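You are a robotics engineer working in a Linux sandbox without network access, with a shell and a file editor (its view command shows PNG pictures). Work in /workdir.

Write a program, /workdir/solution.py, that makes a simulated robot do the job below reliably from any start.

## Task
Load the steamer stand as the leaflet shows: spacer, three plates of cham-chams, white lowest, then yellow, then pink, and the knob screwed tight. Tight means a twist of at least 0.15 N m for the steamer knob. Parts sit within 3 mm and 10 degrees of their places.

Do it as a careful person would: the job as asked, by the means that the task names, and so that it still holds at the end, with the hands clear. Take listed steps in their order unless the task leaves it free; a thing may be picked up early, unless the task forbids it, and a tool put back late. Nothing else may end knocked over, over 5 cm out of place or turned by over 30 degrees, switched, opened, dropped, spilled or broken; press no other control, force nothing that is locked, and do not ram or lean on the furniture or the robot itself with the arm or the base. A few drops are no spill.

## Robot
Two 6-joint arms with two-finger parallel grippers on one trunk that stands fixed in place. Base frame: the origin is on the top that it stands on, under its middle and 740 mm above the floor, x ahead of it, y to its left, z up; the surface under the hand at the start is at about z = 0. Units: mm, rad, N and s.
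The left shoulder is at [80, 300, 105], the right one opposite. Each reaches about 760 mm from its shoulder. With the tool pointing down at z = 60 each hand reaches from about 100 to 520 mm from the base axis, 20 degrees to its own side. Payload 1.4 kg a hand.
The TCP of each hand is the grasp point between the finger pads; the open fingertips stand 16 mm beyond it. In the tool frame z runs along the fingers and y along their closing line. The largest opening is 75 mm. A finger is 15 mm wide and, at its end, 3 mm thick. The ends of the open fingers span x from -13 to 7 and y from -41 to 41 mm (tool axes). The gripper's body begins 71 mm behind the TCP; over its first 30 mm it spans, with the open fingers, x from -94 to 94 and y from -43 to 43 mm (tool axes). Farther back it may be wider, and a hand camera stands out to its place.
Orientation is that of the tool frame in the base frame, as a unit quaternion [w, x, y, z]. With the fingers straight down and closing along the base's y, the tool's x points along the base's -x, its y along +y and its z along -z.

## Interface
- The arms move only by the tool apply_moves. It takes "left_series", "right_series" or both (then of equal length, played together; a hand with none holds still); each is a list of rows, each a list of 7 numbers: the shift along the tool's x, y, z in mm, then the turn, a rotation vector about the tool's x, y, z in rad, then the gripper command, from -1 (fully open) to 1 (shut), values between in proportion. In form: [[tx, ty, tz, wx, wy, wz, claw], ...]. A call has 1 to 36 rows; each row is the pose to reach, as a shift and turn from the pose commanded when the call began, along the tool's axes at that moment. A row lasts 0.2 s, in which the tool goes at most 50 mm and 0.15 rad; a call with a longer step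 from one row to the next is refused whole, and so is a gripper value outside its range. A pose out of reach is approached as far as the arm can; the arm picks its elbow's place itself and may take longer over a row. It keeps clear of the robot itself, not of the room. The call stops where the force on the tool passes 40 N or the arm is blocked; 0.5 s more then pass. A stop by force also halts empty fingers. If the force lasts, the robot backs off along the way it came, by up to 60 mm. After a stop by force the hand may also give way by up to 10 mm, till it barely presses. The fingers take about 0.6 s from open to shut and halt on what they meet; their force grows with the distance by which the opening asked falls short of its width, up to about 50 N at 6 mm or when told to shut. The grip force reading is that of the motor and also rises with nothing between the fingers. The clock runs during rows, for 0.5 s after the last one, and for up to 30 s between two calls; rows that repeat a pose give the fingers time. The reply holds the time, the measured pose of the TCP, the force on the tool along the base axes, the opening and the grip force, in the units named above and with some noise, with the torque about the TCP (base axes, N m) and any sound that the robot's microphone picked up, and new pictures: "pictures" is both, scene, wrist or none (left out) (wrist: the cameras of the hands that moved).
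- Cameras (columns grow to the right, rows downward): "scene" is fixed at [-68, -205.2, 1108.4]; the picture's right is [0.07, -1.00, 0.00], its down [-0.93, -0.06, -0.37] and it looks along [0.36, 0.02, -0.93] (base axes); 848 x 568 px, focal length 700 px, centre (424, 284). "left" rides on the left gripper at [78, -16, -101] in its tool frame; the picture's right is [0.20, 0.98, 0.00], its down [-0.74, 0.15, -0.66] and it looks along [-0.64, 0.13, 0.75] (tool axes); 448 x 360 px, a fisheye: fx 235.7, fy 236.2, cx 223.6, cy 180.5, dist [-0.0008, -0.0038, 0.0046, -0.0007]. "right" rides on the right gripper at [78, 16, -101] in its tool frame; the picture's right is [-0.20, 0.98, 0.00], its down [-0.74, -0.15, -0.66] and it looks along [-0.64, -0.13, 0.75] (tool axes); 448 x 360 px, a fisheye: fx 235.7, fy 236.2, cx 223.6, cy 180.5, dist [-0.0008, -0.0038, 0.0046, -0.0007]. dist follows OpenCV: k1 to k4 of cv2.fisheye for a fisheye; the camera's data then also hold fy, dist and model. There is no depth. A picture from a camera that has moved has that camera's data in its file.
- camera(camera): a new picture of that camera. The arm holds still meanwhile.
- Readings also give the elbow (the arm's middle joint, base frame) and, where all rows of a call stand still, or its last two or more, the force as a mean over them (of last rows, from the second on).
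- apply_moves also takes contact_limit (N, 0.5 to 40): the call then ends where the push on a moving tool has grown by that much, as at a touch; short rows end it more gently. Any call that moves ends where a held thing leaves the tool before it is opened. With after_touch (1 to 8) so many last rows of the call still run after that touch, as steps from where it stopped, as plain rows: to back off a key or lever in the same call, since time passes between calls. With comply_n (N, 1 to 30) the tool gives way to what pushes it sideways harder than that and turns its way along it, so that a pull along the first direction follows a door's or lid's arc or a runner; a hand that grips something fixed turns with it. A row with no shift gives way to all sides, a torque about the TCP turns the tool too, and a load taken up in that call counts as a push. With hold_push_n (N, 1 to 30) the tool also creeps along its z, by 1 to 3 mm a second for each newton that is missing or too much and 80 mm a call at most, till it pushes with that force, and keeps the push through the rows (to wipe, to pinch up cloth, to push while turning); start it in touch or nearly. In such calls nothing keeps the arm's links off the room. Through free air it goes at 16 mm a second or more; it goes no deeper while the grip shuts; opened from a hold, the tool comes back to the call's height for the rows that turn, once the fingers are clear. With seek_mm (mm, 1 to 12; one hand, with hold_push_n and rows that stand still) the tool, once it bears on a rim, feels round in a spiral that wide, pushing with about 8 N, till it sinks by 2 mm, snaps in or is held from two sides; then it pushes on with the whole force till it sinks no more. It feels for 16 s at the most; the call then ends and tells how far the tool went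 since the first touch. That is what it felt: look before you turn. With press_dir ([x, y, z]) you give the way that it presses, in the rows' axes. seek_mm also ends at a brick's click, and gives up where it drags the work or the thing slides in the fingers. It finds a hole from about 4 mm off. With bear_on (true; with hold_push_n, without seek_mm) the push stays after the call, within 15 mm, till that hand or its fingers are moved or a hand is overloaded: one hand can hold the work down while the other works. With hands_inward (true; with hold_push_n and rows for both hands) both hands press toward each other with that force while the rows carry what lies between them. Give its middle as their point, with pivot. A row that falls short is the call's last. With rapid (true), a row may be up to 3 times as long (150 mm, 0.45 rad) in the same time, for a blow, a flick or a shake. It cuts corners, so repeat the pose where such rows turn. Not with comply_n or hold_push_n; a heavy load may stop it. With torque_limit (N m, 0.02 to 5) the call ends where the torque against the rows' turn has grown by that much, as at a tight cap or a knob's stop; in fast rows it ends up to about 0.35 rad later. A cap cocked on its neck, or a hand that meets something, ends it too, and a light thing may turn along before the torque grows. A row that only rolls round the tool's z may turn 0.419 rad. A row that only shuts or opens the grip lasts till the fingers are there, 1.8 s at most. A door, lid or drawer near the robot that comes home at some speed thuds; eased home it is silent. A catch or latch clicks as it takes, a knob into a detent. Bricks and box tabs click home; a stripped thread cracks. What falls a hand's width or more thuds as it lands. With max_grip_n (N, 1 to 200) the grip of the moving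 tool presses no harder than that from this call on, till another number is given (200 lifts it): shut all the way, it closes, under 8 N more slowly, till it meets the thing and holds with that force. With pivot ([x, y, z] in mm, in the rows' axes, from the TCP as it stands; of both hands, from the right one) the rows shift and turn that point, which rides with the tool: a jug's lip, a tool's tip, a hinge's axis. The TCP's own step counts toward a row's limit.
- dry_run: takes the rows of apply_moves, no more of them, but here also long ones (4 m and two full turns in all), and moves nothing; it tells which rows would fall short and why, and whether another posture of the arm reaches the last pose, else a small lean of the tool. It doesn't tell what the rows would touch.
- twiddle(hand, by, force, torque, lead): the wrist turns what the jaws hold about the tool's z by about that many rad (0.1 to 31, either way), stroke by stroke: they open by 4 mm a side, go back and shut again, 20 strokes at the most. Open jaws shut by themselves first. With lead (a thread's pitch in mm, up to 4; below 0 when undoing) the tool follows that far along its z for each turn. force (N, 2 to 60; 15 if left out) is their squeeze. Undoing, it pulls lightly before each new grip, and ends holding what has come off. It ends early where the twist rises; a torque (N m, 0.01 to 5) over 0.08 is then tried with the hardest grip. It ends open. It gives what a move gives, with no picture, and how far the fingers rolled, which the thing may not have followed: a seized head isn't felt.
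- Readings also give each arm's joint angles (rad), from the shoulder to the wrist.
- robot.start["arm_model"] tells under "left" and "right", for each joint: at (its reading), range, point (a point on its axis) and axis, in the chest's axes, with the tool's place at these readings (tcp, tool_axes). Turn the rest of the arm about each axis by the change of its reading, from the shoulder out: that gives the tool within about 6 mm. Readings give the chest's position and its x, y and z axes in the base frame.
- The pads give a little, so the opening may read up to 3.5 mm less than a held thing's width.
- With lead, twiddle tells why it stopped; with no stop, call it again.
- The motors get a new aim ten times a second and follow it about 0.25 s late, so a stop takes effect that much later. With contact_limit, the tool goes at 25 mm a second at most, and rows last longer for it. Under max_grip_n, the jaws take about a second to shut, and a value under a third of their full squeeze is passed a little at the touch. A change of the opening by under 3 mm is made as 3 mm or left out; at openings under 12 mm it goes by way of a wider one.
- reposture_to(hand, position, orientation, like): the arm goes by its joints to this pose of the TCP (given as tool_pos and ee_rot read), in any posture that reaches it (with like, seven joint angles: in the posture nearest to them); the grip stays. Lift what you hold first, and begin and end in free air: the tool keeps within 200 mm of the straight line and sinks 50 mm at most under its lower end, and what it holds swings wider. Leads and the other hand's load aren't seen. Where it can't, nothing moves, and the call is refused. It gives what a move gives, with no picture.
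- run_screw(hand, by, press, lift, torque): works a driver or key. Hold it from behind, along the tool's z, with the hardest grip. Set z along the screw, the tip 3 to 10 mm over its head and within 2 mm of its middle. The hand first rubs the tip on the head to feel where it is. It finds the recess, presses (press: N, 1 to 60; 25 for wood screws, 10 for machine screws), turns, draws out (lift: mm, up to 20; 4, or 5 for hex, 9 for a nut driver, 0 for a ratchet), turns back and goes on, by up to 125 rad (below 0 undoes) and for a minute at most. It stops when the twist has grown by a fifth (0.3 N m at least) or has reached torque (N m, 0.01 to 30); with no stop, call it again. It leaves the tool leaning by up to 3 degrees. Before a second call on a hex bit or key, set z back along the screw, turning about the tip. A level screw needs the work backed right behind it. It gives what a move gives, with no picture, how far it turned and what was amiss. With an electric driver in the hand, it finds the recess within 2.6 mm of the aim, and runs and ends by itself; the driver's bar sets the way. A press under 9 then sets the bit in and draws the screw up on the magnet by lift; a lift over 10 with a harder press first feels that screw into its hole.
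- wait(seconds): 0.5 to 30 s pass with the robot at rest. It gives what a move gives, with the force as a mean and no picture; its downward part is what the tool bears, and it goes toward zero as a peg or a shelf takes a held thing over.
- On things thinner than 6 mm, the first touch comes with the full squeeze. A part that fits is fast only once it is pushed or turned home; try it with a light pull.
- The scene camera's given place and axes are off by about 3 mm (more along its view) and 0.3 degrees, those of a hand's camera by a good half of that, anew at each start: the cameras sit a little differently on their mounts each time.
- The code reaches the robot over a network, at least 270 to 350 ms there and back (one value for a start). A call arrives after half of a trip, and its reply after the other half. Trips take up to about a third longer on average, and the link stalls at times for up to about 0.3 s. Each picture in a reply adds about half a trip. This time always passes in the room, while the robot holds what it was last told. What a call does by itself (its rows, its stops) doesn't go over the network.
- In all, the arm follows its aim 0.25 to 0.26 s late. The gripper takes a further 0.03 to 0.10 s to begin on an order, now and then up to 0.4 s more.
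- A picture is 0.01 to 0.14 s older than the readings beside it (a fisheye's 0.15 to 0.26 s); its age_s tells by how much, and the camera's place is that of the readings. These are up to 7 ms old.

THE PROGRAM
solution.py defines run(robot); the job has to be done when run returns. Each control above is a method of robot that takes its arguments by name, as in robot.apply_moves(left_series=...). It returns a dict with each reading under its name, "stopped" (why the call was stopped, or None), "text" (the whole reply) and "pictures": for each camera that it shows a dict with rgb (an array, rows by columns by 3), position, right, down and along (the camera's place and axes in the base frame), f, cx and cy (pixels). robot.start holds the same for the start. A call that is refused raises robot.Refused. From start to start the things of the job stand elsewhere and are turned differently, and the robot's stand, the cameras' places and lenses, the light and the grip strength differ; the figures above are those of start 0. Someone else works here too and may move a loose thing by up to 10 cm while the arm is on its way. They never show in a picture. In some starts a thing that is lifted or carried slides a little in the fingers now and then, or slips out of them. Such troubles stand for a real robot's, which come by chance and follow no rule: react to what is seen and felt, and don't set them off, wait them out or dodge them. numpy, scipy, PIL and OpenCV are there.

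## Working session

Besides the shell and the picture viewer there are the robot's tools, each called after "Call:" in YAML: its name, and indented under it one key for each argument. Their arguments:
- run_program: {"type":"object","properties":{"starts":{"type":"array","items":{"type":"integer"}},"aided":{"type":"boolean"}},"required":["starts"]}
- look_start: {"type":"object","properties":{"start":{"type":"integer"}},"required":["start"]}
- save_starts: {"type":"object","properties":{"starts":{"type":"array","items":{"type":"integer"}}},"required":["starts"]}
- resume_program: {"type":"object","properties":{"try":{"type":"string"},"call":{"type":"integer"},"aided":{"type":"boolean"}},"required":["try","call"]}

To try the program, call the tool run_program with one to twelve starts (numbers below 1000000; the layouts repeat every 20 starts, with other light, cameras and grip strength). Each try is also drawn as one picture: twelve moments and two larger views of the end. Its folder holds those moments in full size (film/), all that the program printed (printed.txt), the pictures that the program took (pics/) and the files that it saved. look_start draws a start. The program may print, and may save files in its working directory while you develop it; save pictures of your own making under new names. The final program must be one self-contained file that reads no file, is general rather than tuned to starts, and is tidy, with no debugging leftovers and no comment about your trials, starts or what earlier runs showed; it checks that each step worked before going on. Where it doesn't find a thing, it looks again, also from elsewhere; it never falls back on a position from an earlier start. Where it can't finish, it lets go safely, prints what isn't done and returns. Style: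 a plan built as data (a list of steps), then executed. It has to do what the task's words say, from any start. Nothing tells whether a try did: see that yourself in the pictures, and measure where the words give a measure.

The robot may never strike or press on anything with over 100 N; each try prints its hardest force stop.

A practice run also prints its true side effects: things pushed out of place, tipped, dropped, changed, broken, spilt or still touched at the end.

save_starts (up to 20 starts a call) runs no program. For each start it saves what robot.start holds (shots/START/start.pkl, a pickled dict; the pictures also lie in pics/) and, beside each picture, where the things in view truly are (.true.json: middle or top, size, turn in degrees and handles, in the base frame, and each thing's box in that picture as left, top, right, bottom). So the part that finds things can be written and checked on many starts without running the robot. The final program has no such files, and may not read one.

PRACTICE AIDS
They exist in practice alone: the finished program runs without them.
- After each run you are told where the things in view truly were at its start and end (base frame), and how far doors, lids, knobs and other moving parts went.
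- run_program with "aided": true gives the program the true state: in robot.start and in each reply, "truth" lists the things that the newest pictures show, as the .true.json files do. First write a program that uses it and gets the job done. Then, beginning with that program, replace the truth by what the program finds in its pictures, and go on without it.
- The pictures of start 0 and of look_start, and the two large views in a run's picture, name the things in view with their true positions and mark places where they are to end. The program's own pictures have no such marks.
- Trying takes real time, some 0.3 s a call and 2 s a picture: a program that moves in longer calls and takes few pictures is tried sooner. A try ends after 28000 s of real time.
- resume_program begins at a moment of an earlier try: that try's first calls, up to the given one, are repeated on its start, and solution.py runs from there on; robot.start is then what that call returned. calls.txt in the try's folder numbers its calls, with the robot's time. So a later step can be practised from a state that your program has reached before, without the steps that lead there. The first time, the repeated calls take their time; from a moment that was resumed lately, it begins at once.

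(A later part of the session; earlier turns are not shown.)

View /workdir/dev/v/m0.png

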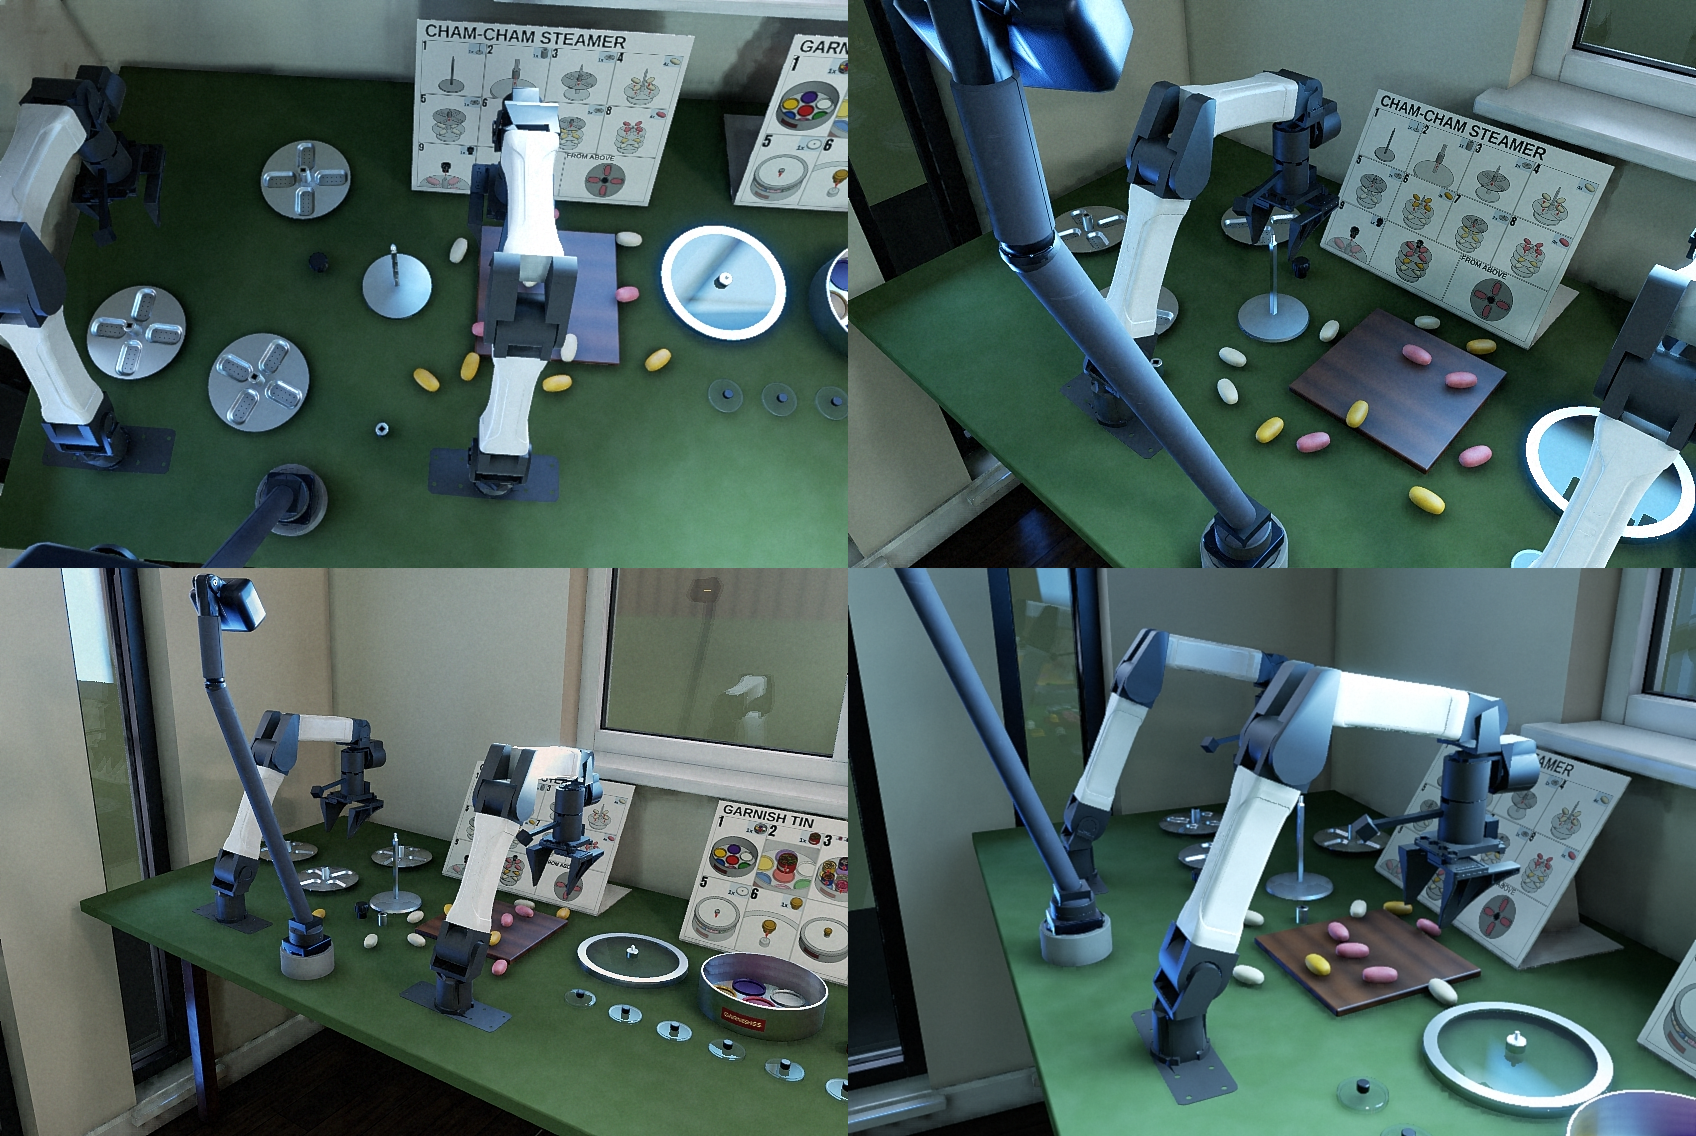

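View /workdir/dev/v/m1.png

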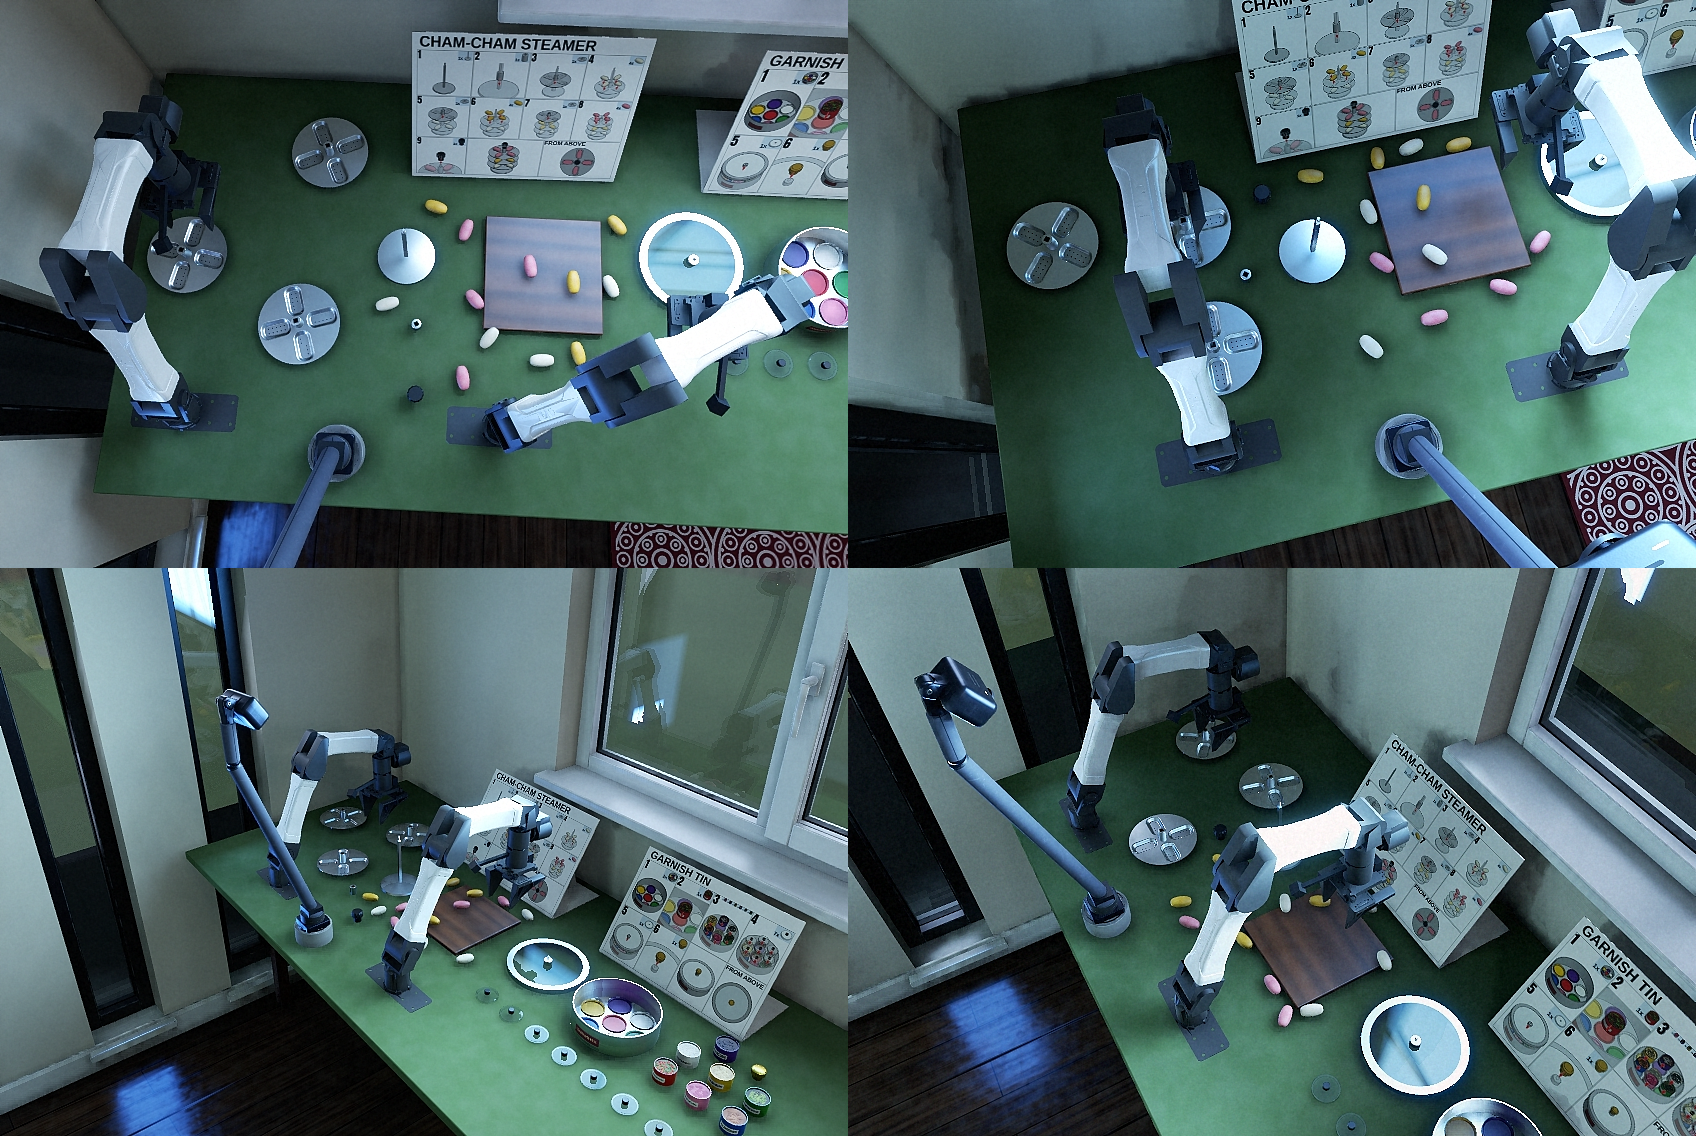

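View /workdir/dev/v/m2.png

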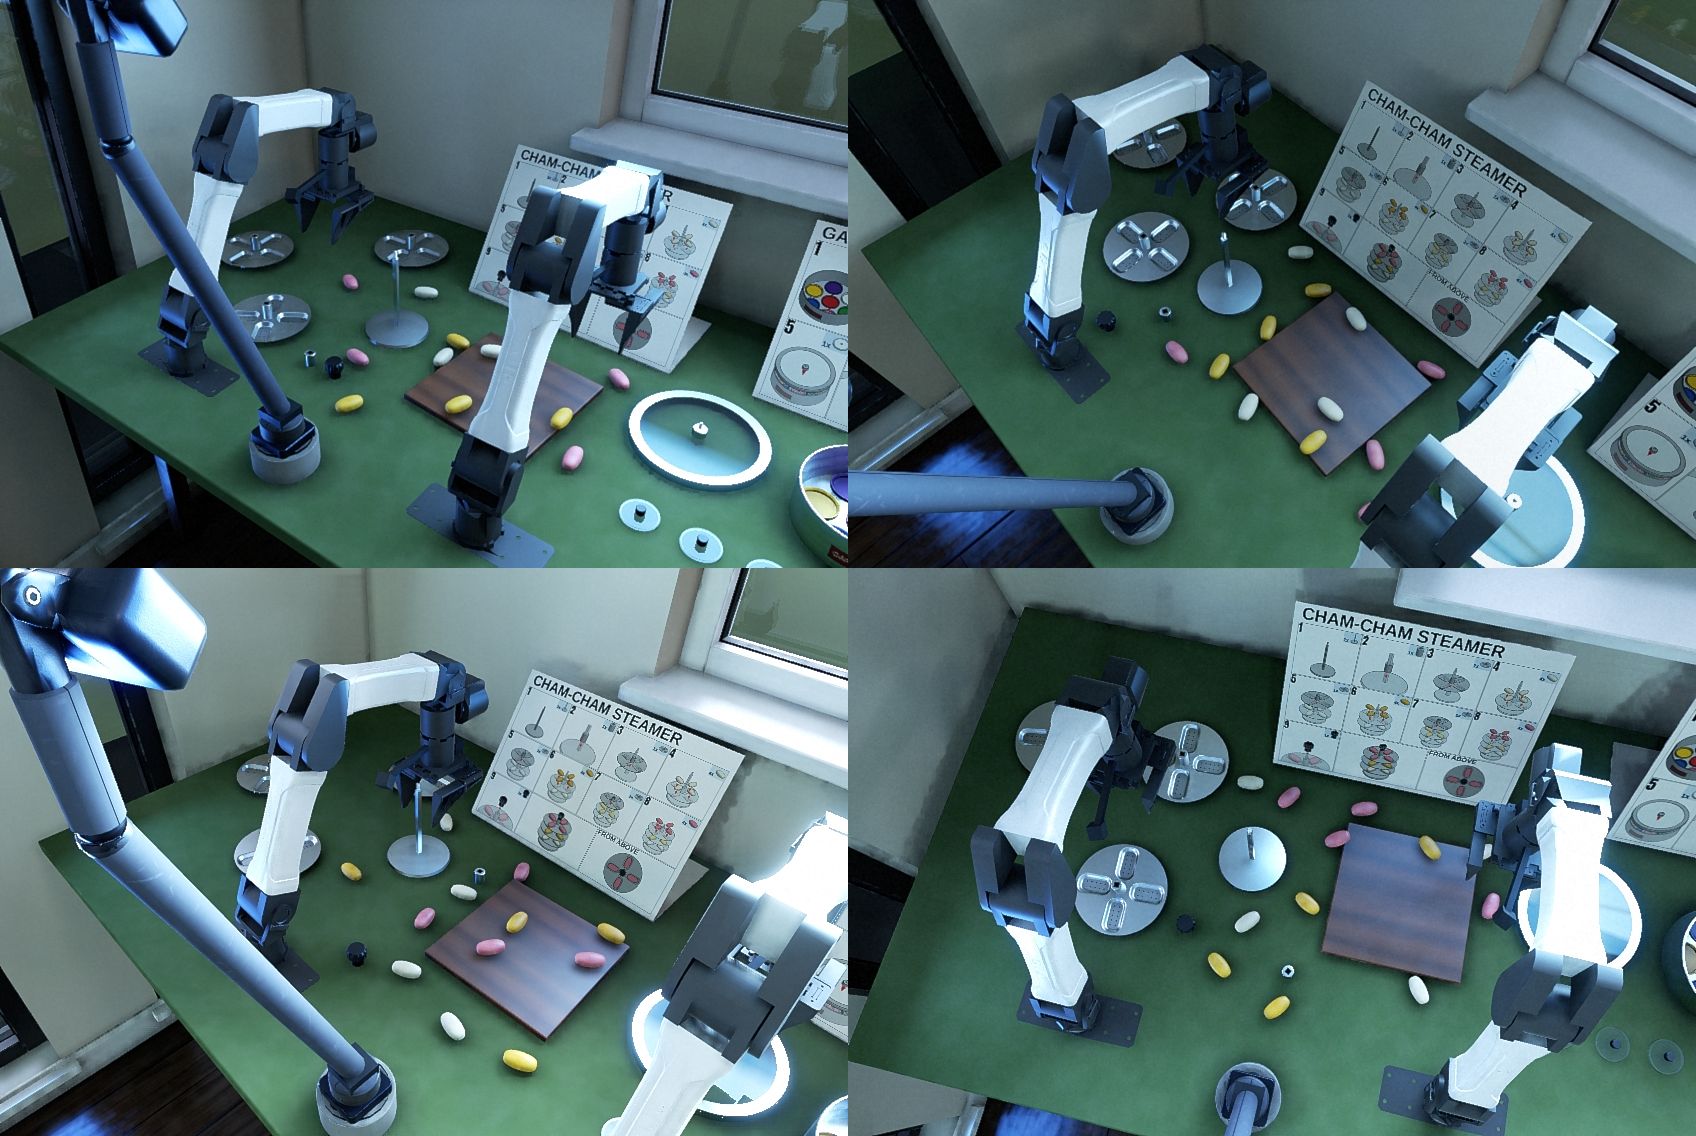

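View /workdir/dev/v/m3.png

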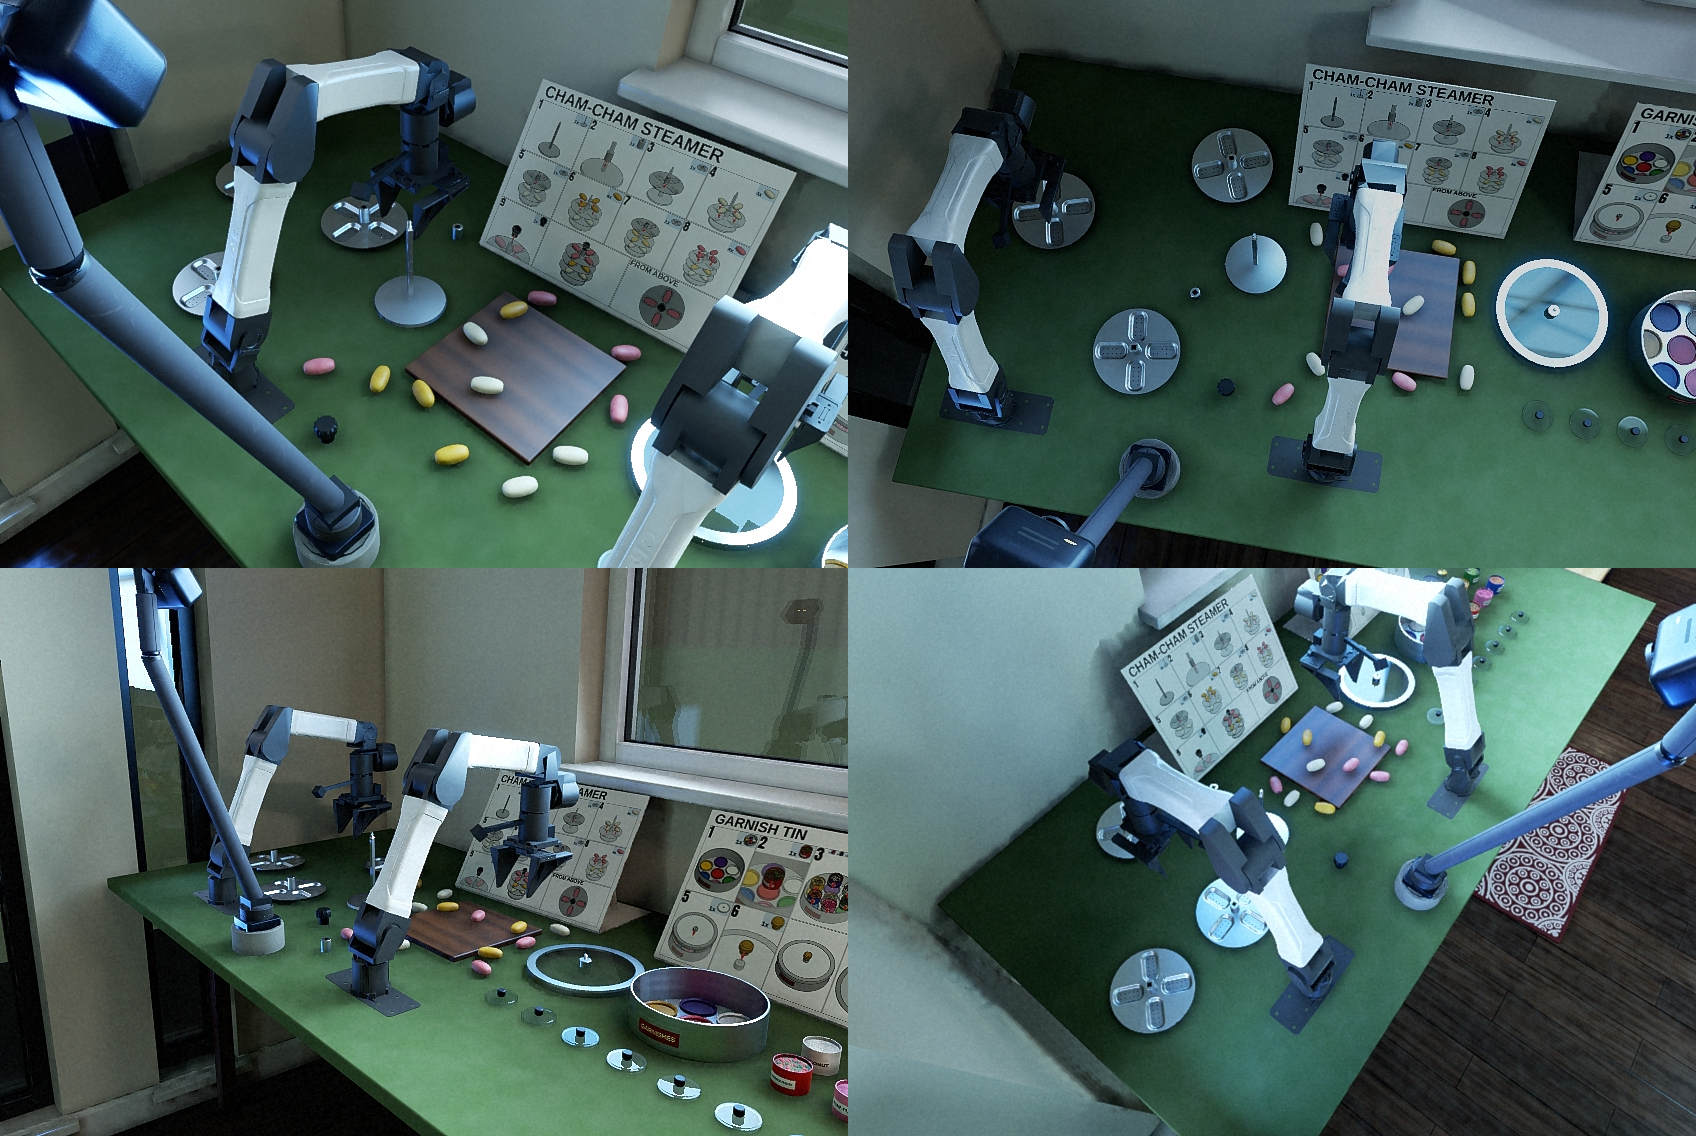

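View /workdir/dev/v/m4.png

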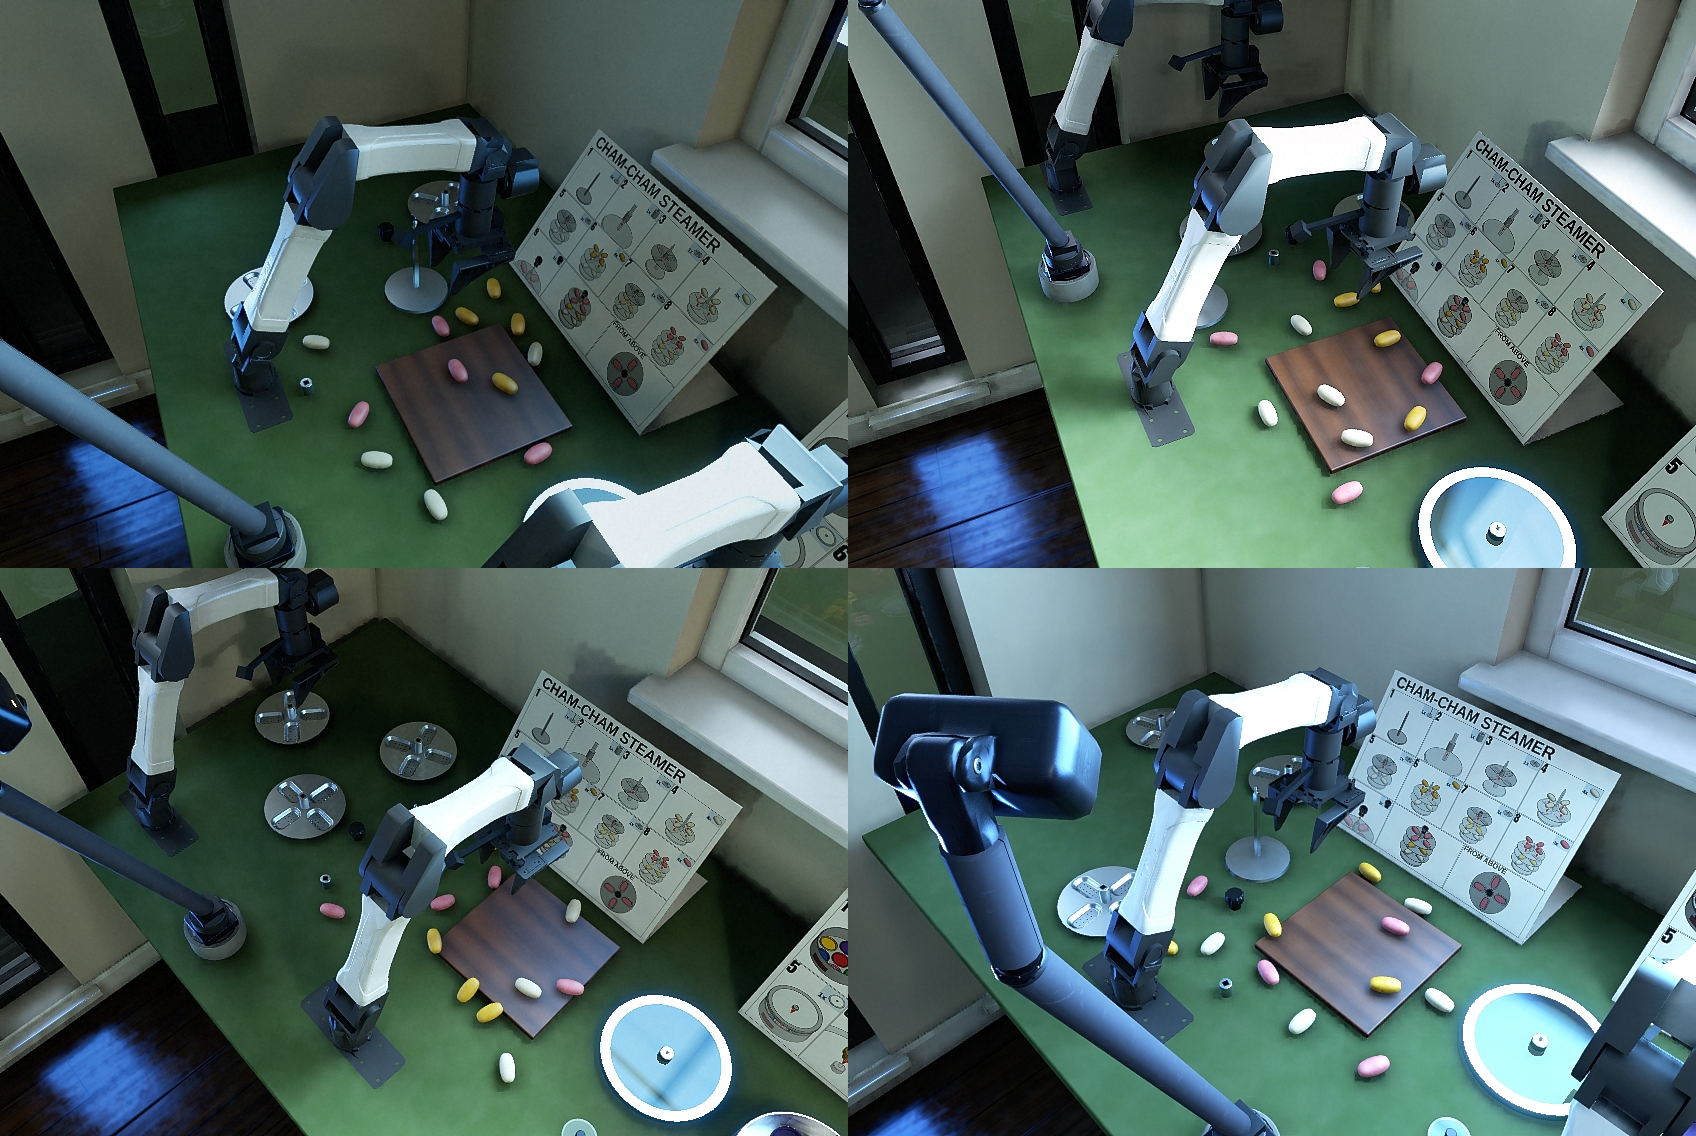

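Call:
look_start:
  start: 4

```text
time: 0.0
left_tool_pos: [397.7, 296.5, 111.6]
left_ee_rot: [-0.005, 0.0, 1.0, -0.002]
left_wrist_force: [-0.2, -1.2, 0.2]
left_ft_torque: [0.0, 0.0, 0.01]
left_opening: 75.1
left_gripper_force: 0.1
left_joint angles: [0.007, 0.438, 0.0, 1.342, 1.372, 1.567, 0.007]
left_elbow: [191.9, 299.0, 344.0]
right_tool_pos: [188.4, -627.5, 121.5]
right_ee_rot: [-0.003, 0.001, 1.0, -0.007]
right_wrist_force: [-0.2, -0.1, -0.3]
right_ft_torque: [-0.03, 0.01, 0.03]
right_opening: 75.1
right_gripper_force: 0.1
right_joint angles: [-1.082, 0.37, 0.0, 1.4, 1.361, 1.581, -1.08]
right_elbow: [114.0, -402.1, 350.8]
chest position: [-0.0, 0.2, 105.0]
chest axes: [[1.0, 0.0, 0.0], [0.0, 1.0, 0.0], [0.0, 0.0, 1.0]]
pictures: runs/002_start4/pics/000_scene.png, runs/002_start4/pics/000_right.png, runs/002_start4/pics/000_left.png
```

```bash
cd /workdir; python3 -c "
from PIL import Image
im=Image.open('shots/11/pics/000_scene.png').crop((410,25,740,245)).resize((1650,1100),Image.LANCZOS); im.save('dev/v/a.png')
import pickle,numpy as np
np.set_printoptions(suppress=True,precision=2,linewidth=200)
for s in range(20):
    d=pickle.load(open(f'shots/{s}/start.pkl','rb'))
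    p=d['pictures']['scene']
    print(s,d['left_tool_pos'],d['right_tool_pos'],d['left_ee_rot'],d['right_ee_rot'],p['position'],p['f'],p['rgb'].shape,d['pictures']['left']['f'],d['pictures']['right']['f'], d['chest position'])
"
```

```text
0 [396.8, 296.5, 116.8] [397.4, -296.8, 122.0] [-0.007, 0.0, 1.0, -0.003] [-0.011, 0.0, 1.0, 0.002] [ -68.  -205.2 1108.4] 700.1 (568, 848, 3) 235.7 235.7 [-0.0, 0.1, 105.0]
1 [397.9, 296.6, 111.6] [399.1, -296.7, 121.1] [-0.005, 0.0, 1.0, -0.003] [-0.009, 0.001, 1.0, 0.003] [-316.8 -318.7  776.9] 713.0 (568, 848, 3) 235.7 235.7 [-0.1, -0.1, 104.9]
2 [397.9, 296.5, 117.9] [396.9, -296.6, 122.0] [-0.005, 0.0, 1.0, -0.003] [-0.011, -0.002, 1.0, 0.002] [-908.3 -993.8  699.6] 780.3 (568, 848, 3) 235.7 235.7 [-0.0, 0.2, 105.0]
3 [396.3, 296.3, 116.5] [396.3, -296.5, 122.1] [-0.008, 0.0, 1.0, -0.003] [-0.013, -0.001, 1.0, 0.002] [ -164.7 -1048.7   522.2] 780.3 (568, 848, 3) 235.7 235.7 [0.1, -0.1, 105.2]
4 [397.7, 296.5, 111.6] [188.4, -627.5, 121.5] [-0.005, 0.0, 1.0, -0.002] [-0.003, 0.001, 1.0, -0.007] [  53.7 -159.4 1140.8] 584.1 (568, 848, 3) 235.7 235.7 [-0.0, 0.2, 105.0]
5 [397.3, 296.3, 107.5] [395.0, -297.1, 127.3] [-0.007, 0.0, 1.0, -0.004] [-0.011, -0.009, 1.0, 0.002] [  27.3  218.5 1125. ] 670.2 (568, 848, 3) 235.7 235.7 [0.0, 0.0, 105.2]
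6 [396.4, 296.9, 116.6] [398.2, -297.0, 121.7] [-0.009, 0.0, 1.0, -0.003] [-0.011, 0.0, 1.0, 0.002] [ -786.4 -1525.6  1254.9] 780.3 (568, 848, 3) 235.7 235.7 [0.0, 0.1, 105.1]
7 [396.9, 296.4, 128.0] [395.0, -297.1, 123.1] [-0.008, 0.0, 1.0, -0.002] [-0.015, 0.001, 1.0, 0.001] [ -170.6 -1046.   1395.5] 780.3 (568, 848, 3) 235.7 235.7 [0.0, -0.0, 105.1]
8 [397.5, 297.0, 119.9] [396.8, -296.7, 122.2] [-0.005, -0.001, 1.0, -0.003] [-0.012, 0.001, 1.0, 0.002] [-559.3 -669.1  830.7] 780.3 (568, 848, 3) 235.7 235.7 [-0.1, 0.0, 105.0]
9 [397.1, 296.7, 126.0] [395.4, -296.6, 127.1] [-0.008, 0.0, 1.0, -0.003] [-0.012, 0.0, 1.0, 0.002] [  -3.4 -293.7  968.5] 629.5 (568, 848, 3) 235.7 235.7 [0.1, 0.0, 105.1]
10 [396.4, 296.6, 117.1] [396.4, -296.3, 121.9] [-0.008, 0.0, 1.0, -0.002] [-0.014, 0.0, 1.0, 0.003] [-236.6 -362.8  796.1] 647.3 (568, 848, 3) 235.7 235.7 [0.3, -0.2, 105.1]
11 [395.9, 296.9, 117.2] [396.5, -296.9, 121.8] [-0.009, -0.001, 1.0, -0.002] [-0.013, 0.0, 1.0, 0.001] [  79.3  -15.1 1096. ] 648.0 (568, 848, 3) 235.7 235.7 [0.1, -0.2, 105.1]
12 [395.3, 297.6, 116.7] [395.6, -296.7, 122.9] [-0.011, 0.003, 1.0, -0.003] [-0.014, 0.004, 1.0, 0.002] [-236.1 -372.6  826.9] 724.3 (568, 848, 3) 235.7 235.7 [0.1, -0.1, 104.8]
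13 [395.6, 297.0, 117.0] [396.7, -296.6, 121.6] [-0.01, 0.0, 1.0, -0.002] [-0.012, -0.001, 1.0, 0.002] [ -44.  -222.2 1419.4] 780.3 (568, 848, 3) 235.7 235.7 [0.1, -0.1, 105.0]
14 [396.5, 296.7, 117.1] [397.2, -296.4, 121.8] [-0.008, 0.0, 1.0, -0.002] [-0.012, 0.001, 1.0, 0.002] [ -622.3 -1319.7   571.8] 780.3 (568, 848, 3) 235.7 235.7 [-0.1, -0.1, 105.4]
15 [398.1, 296.6, 117.6] [397.3, -296.6, 122.3] [-0.005, 0.0, 1.0, -0.003] [-0.011, 0.0, 1.0, 0.002] [-42.1 557.8 976.7] 506.3 (568, 848, 3) 235.7 235.7 [0.0, -0.1, 105.2]
16 [397.6, 296.6, 110.3] [396.8, -296.8, 122.0] [-0.005, 0.0, 1.0, -0.002] [-0.013, 0.001, 1.0, 0.001] [  26.9 -446.1  897. ] 682.4 (568, 848, 3) 235.7 235.7 [-0.1, -0.0, 105.1]
17 [398.0, 296.5, 118.6] [397.4, -296.9, 122.0] [-0.005, 0.0, 1.0, -0.002] [-0.011, 0.004, 1.0, 0.002] [  -93.6 -1085.9   974.7] 780.3 (568, 848, 3) 235.7 235.7 [-0.0, -0.0, 105.2]
18 [396.2, 296.4, 123.8] [396.7, -297.3, 127.8] [-0.009, 0.0, 1.0, -0.002] [-0.009, -0.008, 1.0, 0.003] [-168.8 -728.8 1228.7] 773.6 (568, 848, 3) 235.7 235.7 [0.2, -0.1, 105.0]
19 [398.5, 296.5, 111.4] [396.7, -296.9, 122.2] [-0.004, 0.0, 1.0, -0.003] [-0.013, 0.001, 1.0, 0.002] [-238.6 -298.4  887. ] 710.0 (568, 848, 3) 235.7 235.7 [0.2, 0.2, 104.8]
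```

View /workdir/dev/v/a.png

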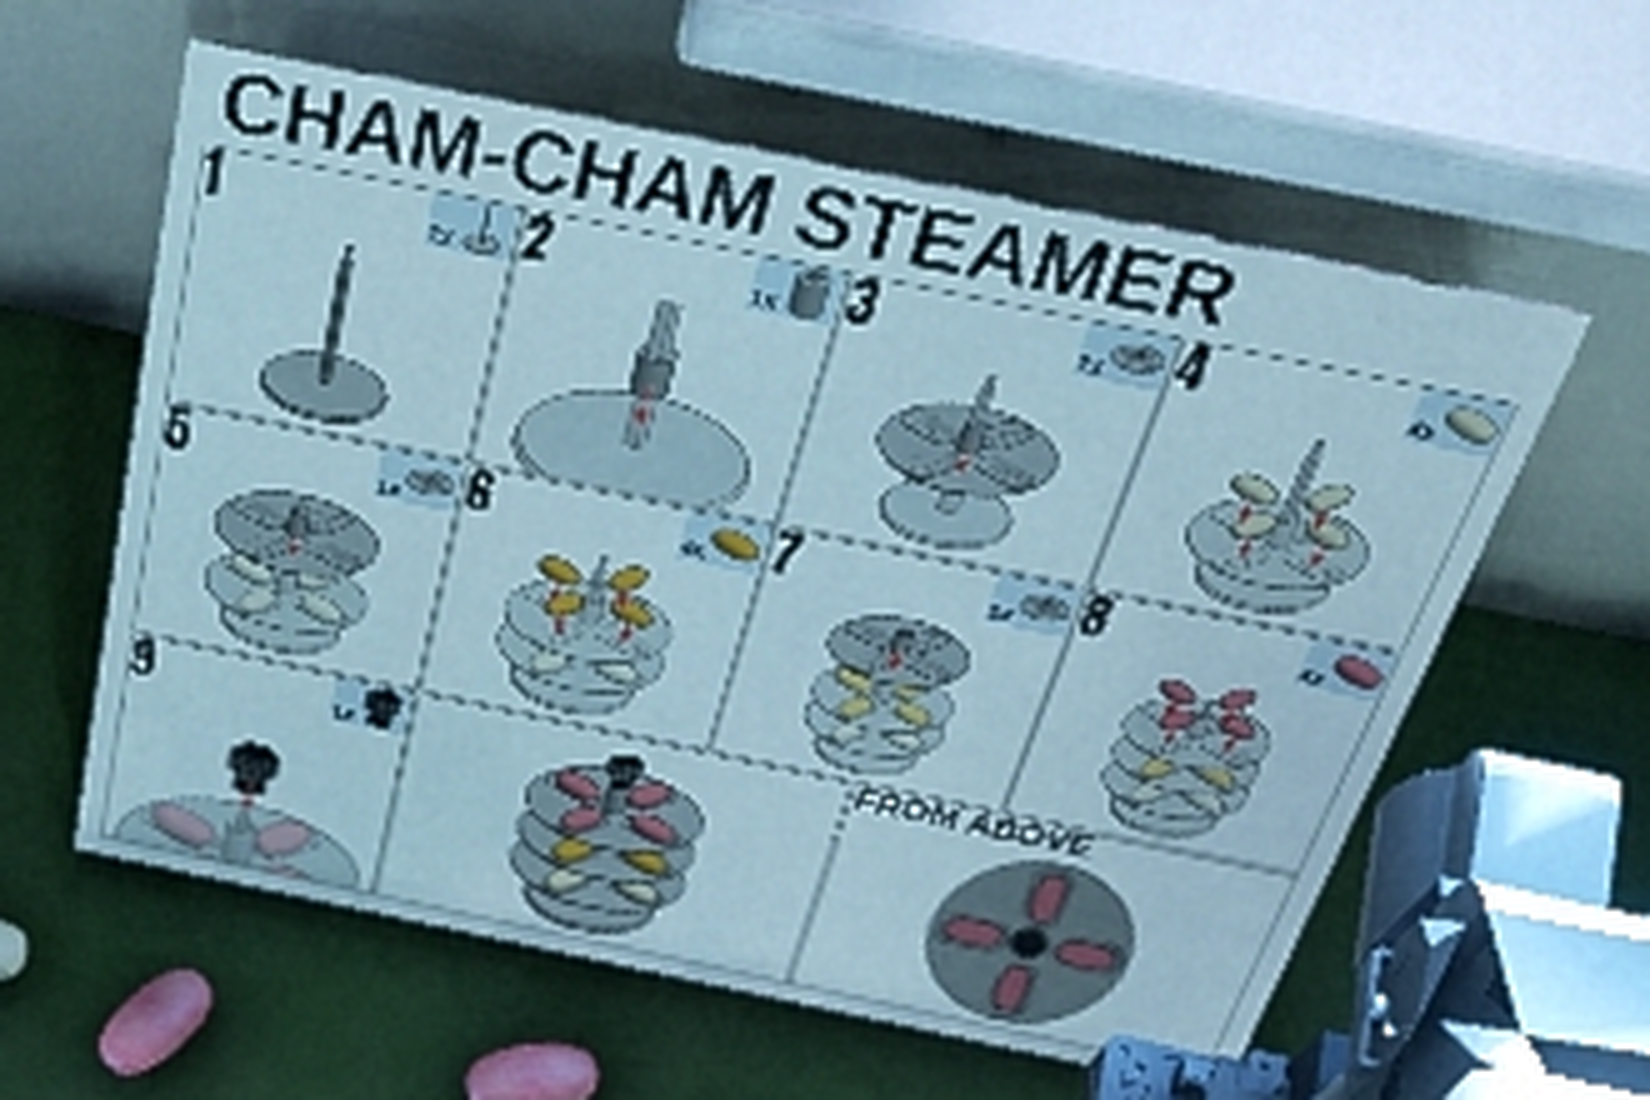

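View /workdir/runs/002_start4/pics/000_scene.png

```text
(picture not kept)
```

```bash
cd /workdir; ls -R runs; python3 -c "
from PIL import Image
M=Image.new('RGB',(1600,1200))
def c(s,box,k,pos):
    im=Image.open(f'shots/{s}/pics/000_scene.png').crop(box); M.paste(im.resize((im.width*k,im.height*k),Image.BICUBIC),pos)
c(12,(310,190,480,340),5,(0,0))
c(0,(200,325,320,440),6,(860,0))
c(8,(290,335,360,390),6,(0,760))
c(12,(295,405,355,455),7,(430,760))
c(0,(355,235,440,325),5,(900,720))
M.save('dev/v/a.png')
"
```

```text
runs:
002_start4

runs/002_start4:
pics

runs/002_start4/pics:
000_left.json
000_left.png
000_right.json
000_right.png
000_scene.json
000_scene.png
```

View /workdir/dev/v/a.png

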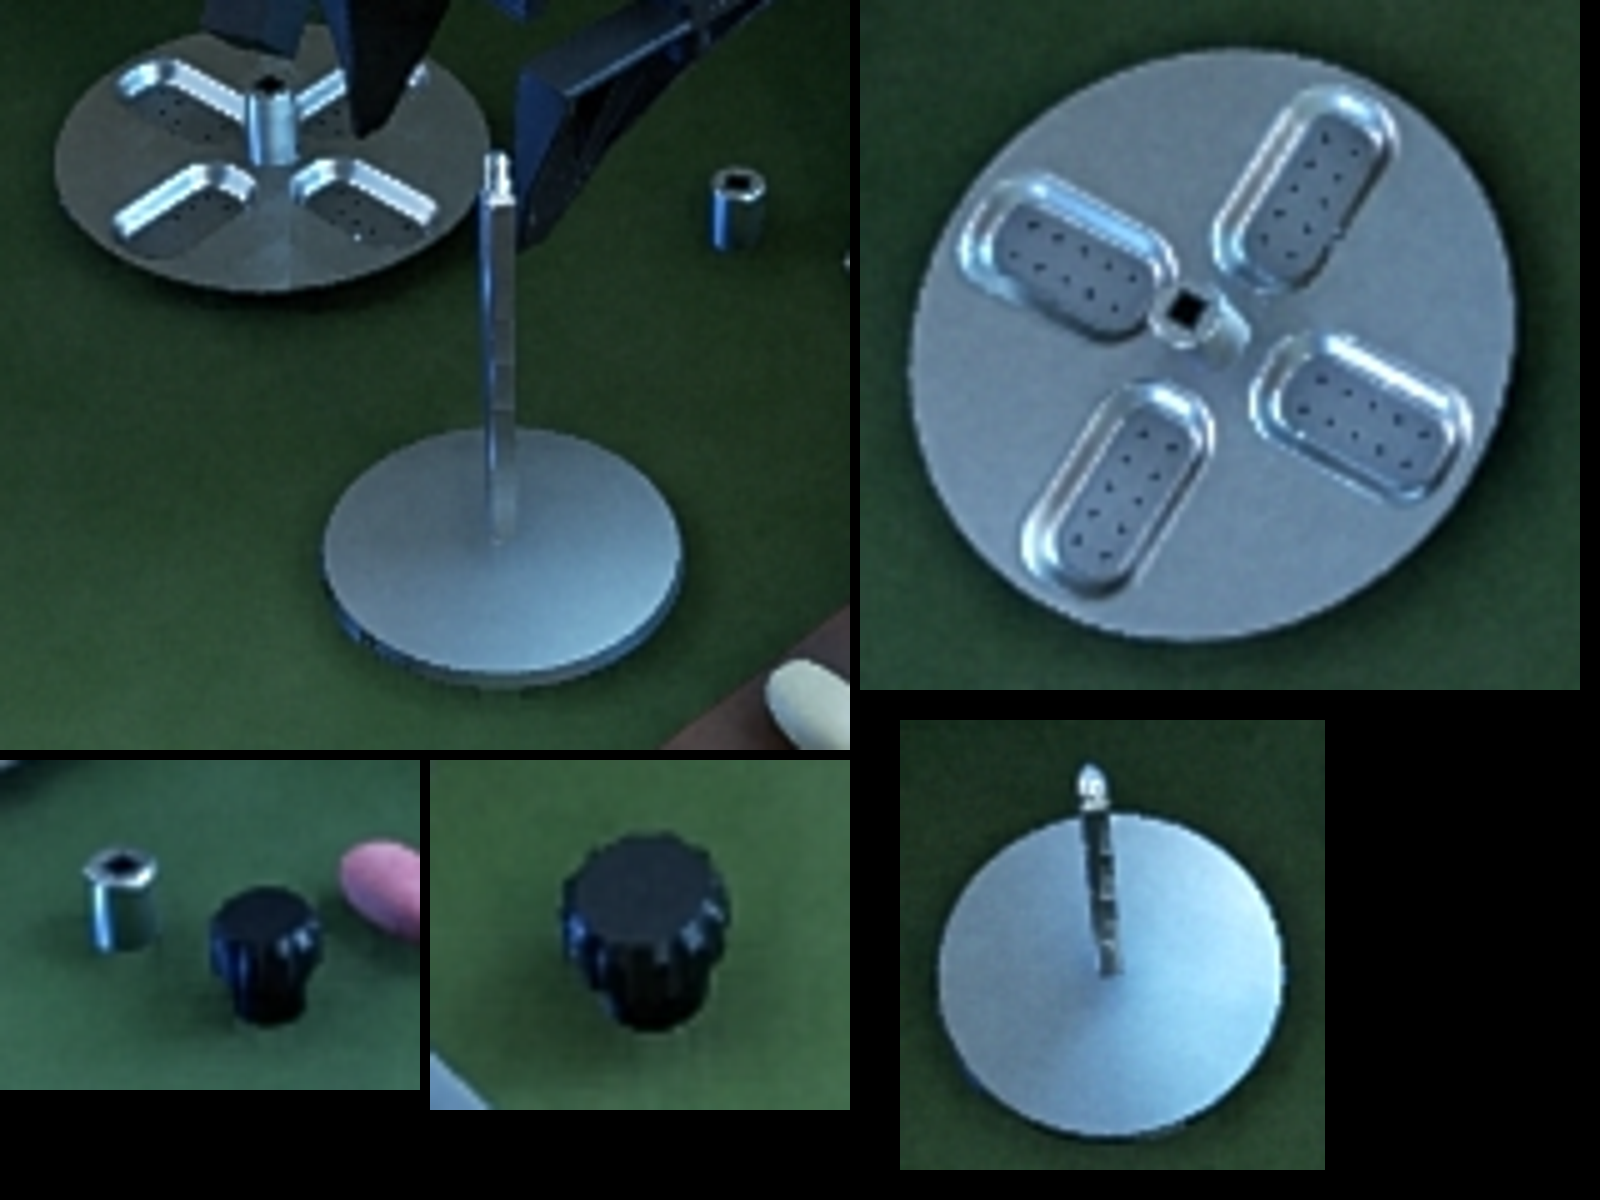

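```bash
mkdir -p /workdir/dev && cd /workdir && cat > dev/base0.py <<'EOF'
import math, pickle, time
import numpy as np
from scipy.spatial.transform import Rotation as Rot
np.set_printoptions(suppress=True,precision=2,linewidth=200)
def quat(q): return Rot.from_quat([q[1],q[2],q[3],q[0]]).as_matrix()
def rv(v): return Rot.from_rotvec(v).as_matrix()
def lg(R): return Rot.from_matrix(R).as_rotvec()
DOWN=np.diag([-1.,1.,-1.])
def ori(yaw,tilt=0.0):
    return rv([0,0,math.radians(yaw)])@rv([0,-math.radians(tilt),0])@DOWN
LOG=[]
class Arm:
    def __init__(s,robot,side):
        s.r=robot; s.side=side; s.last=robot.start
        s.p=np.array(robot.start[side+'_tool_pos']); s.R=quat(robot.start[side+'_ee_rot']); s.g=-1
    def meas(s,r=None):
        r=r or s.last
        return np.array(r[s.side+'_tool_pos']),quat(r[s.side+'_ee_rot'])
    def go(s,p,R=None,g=None,v=30,w=0.12,hold=1,tag='',**kw):
        p=np.array(p,float); R=s.R if R is None else R
        if g is not None: s.g=g
        while True:
            d=s.R.T@(p-s.p); a=lg(s.R.T@R)
            n=max(1,math.ceil(np.linalg.norm(d)/v),math.ceil(np.linalg.norm(a)/w))
            m=min(n,36-hold)
            rows=[[*map(float,d*k/n),*map(float,a*k/n),float(s.g)] for k in range(1,m+1)]
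            k2=dict(kw)
            if m<n: k2.pop('pictures',None)
            rows+=[rows[-1]]*hold
            r=s.r.apply_moves(**{s.side+'_series':rows},**k2)
            s.p=s.p+s.R@d*m/n; s.R=s.R@rv(a*m/n); s.last=r
            LOG.append(dict(side=s.side,cp=s.p.copy(),cR=s.R.copy(),r=r,tag=tag))
            mp,mR=s.meas()
            print(tag,s.side,'t',r['time'],'cmd',s.p,'err',mp-s.p,np.degrees(lg(mR@s.R.T)),'F',r[s.side+'_wrist_force'],'op',r[s.side+'_opening'],r[s.side+'_gripper_force'],r['stopped'])
            if m==n or r['stopped']: return r
def cam(robot,c,tag=''):
    r=robot.camera(camera=c); LOG.append(dict(side=c,r=r,tag=tag)); return r
def dump(robot):
    pickle.dump(dict(start=robot.start,log=LOG),open('log.pkl','wb'))
EOF
cat > dev/e1.py <<'EOF'
def run(robot):
    import os
    print(os.getcwd(), os.path.exists('/workdir/dev'))
    print(robot.start.get('truth'))
    L=Arm(robot,'left'); Rr=Arm(robot,'right')
    try:
        L.go([397,300,200],ori(0,20))
        r=L.go([330,200,230],ori(-25,20),pictures='both',hold=3)
        print(r['text']); print(r.keys())
        L.go([360,140,230],ori(-30,20),pictures='wrist',hold=3)
        L.go([378,95,200],ori(-33,30),pictures='wrist',hold=3)
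        L.go([378,95,185],ori(-33,30),pictures='wrist',hold=3)
        L.go([378,95,200],ori(-33,30),hold=0)
        L.go([340,300,200],ori(0,10),pictures='wrist',hold=3)
        L.go([300,293,120],ori(0,0),pictures='wrist',hold=3)
        L.go([273,293,75],ori(0,0),pictures='wrist',hold=3)
        L.go([300,293,75],ori(0,-15),pictures='wrist',hold=3)
        L.go([273,293,75],ori(0,30),pictures='wrist',hold=3)
        L.go([273,293,120],ori(0,0),hold=0)
        L.go([255,180,100],ori(-30,0),pictures='wrist',hold=3)
        L.go([255,180,55],ori(-30,0),pictures='wrist',hold=3)
        L.go([255,180,55],ori(-30,30),pictures='both',hold=3)
        L.go([255,250,150],ori(0,0),hold=0)
        Rr.go([300,-200,150],ori(30,0),hold=0)
        Rr.go([220,-20,100],ori(60,0),pictures='wrist',hold=3)
        Rr.go([200,-17,50],ori(60,0),pictures='both',hold=3)
        Rr.go([200,-17,50],ori(60,30),pictures='wrist',hold=3)
        Rr.go([200,-60,200],ori(60,30),hold=0)
        print(robot.dry_run(right_series=[[0,0,400,0,0,0,-1],[-400,0,400,0,0,0,-1]])['text'])
    finally:
        dump(robot)
EOF
cat dev/base0.py dev/e1.py > solution.py
```

```text
(no output)
```

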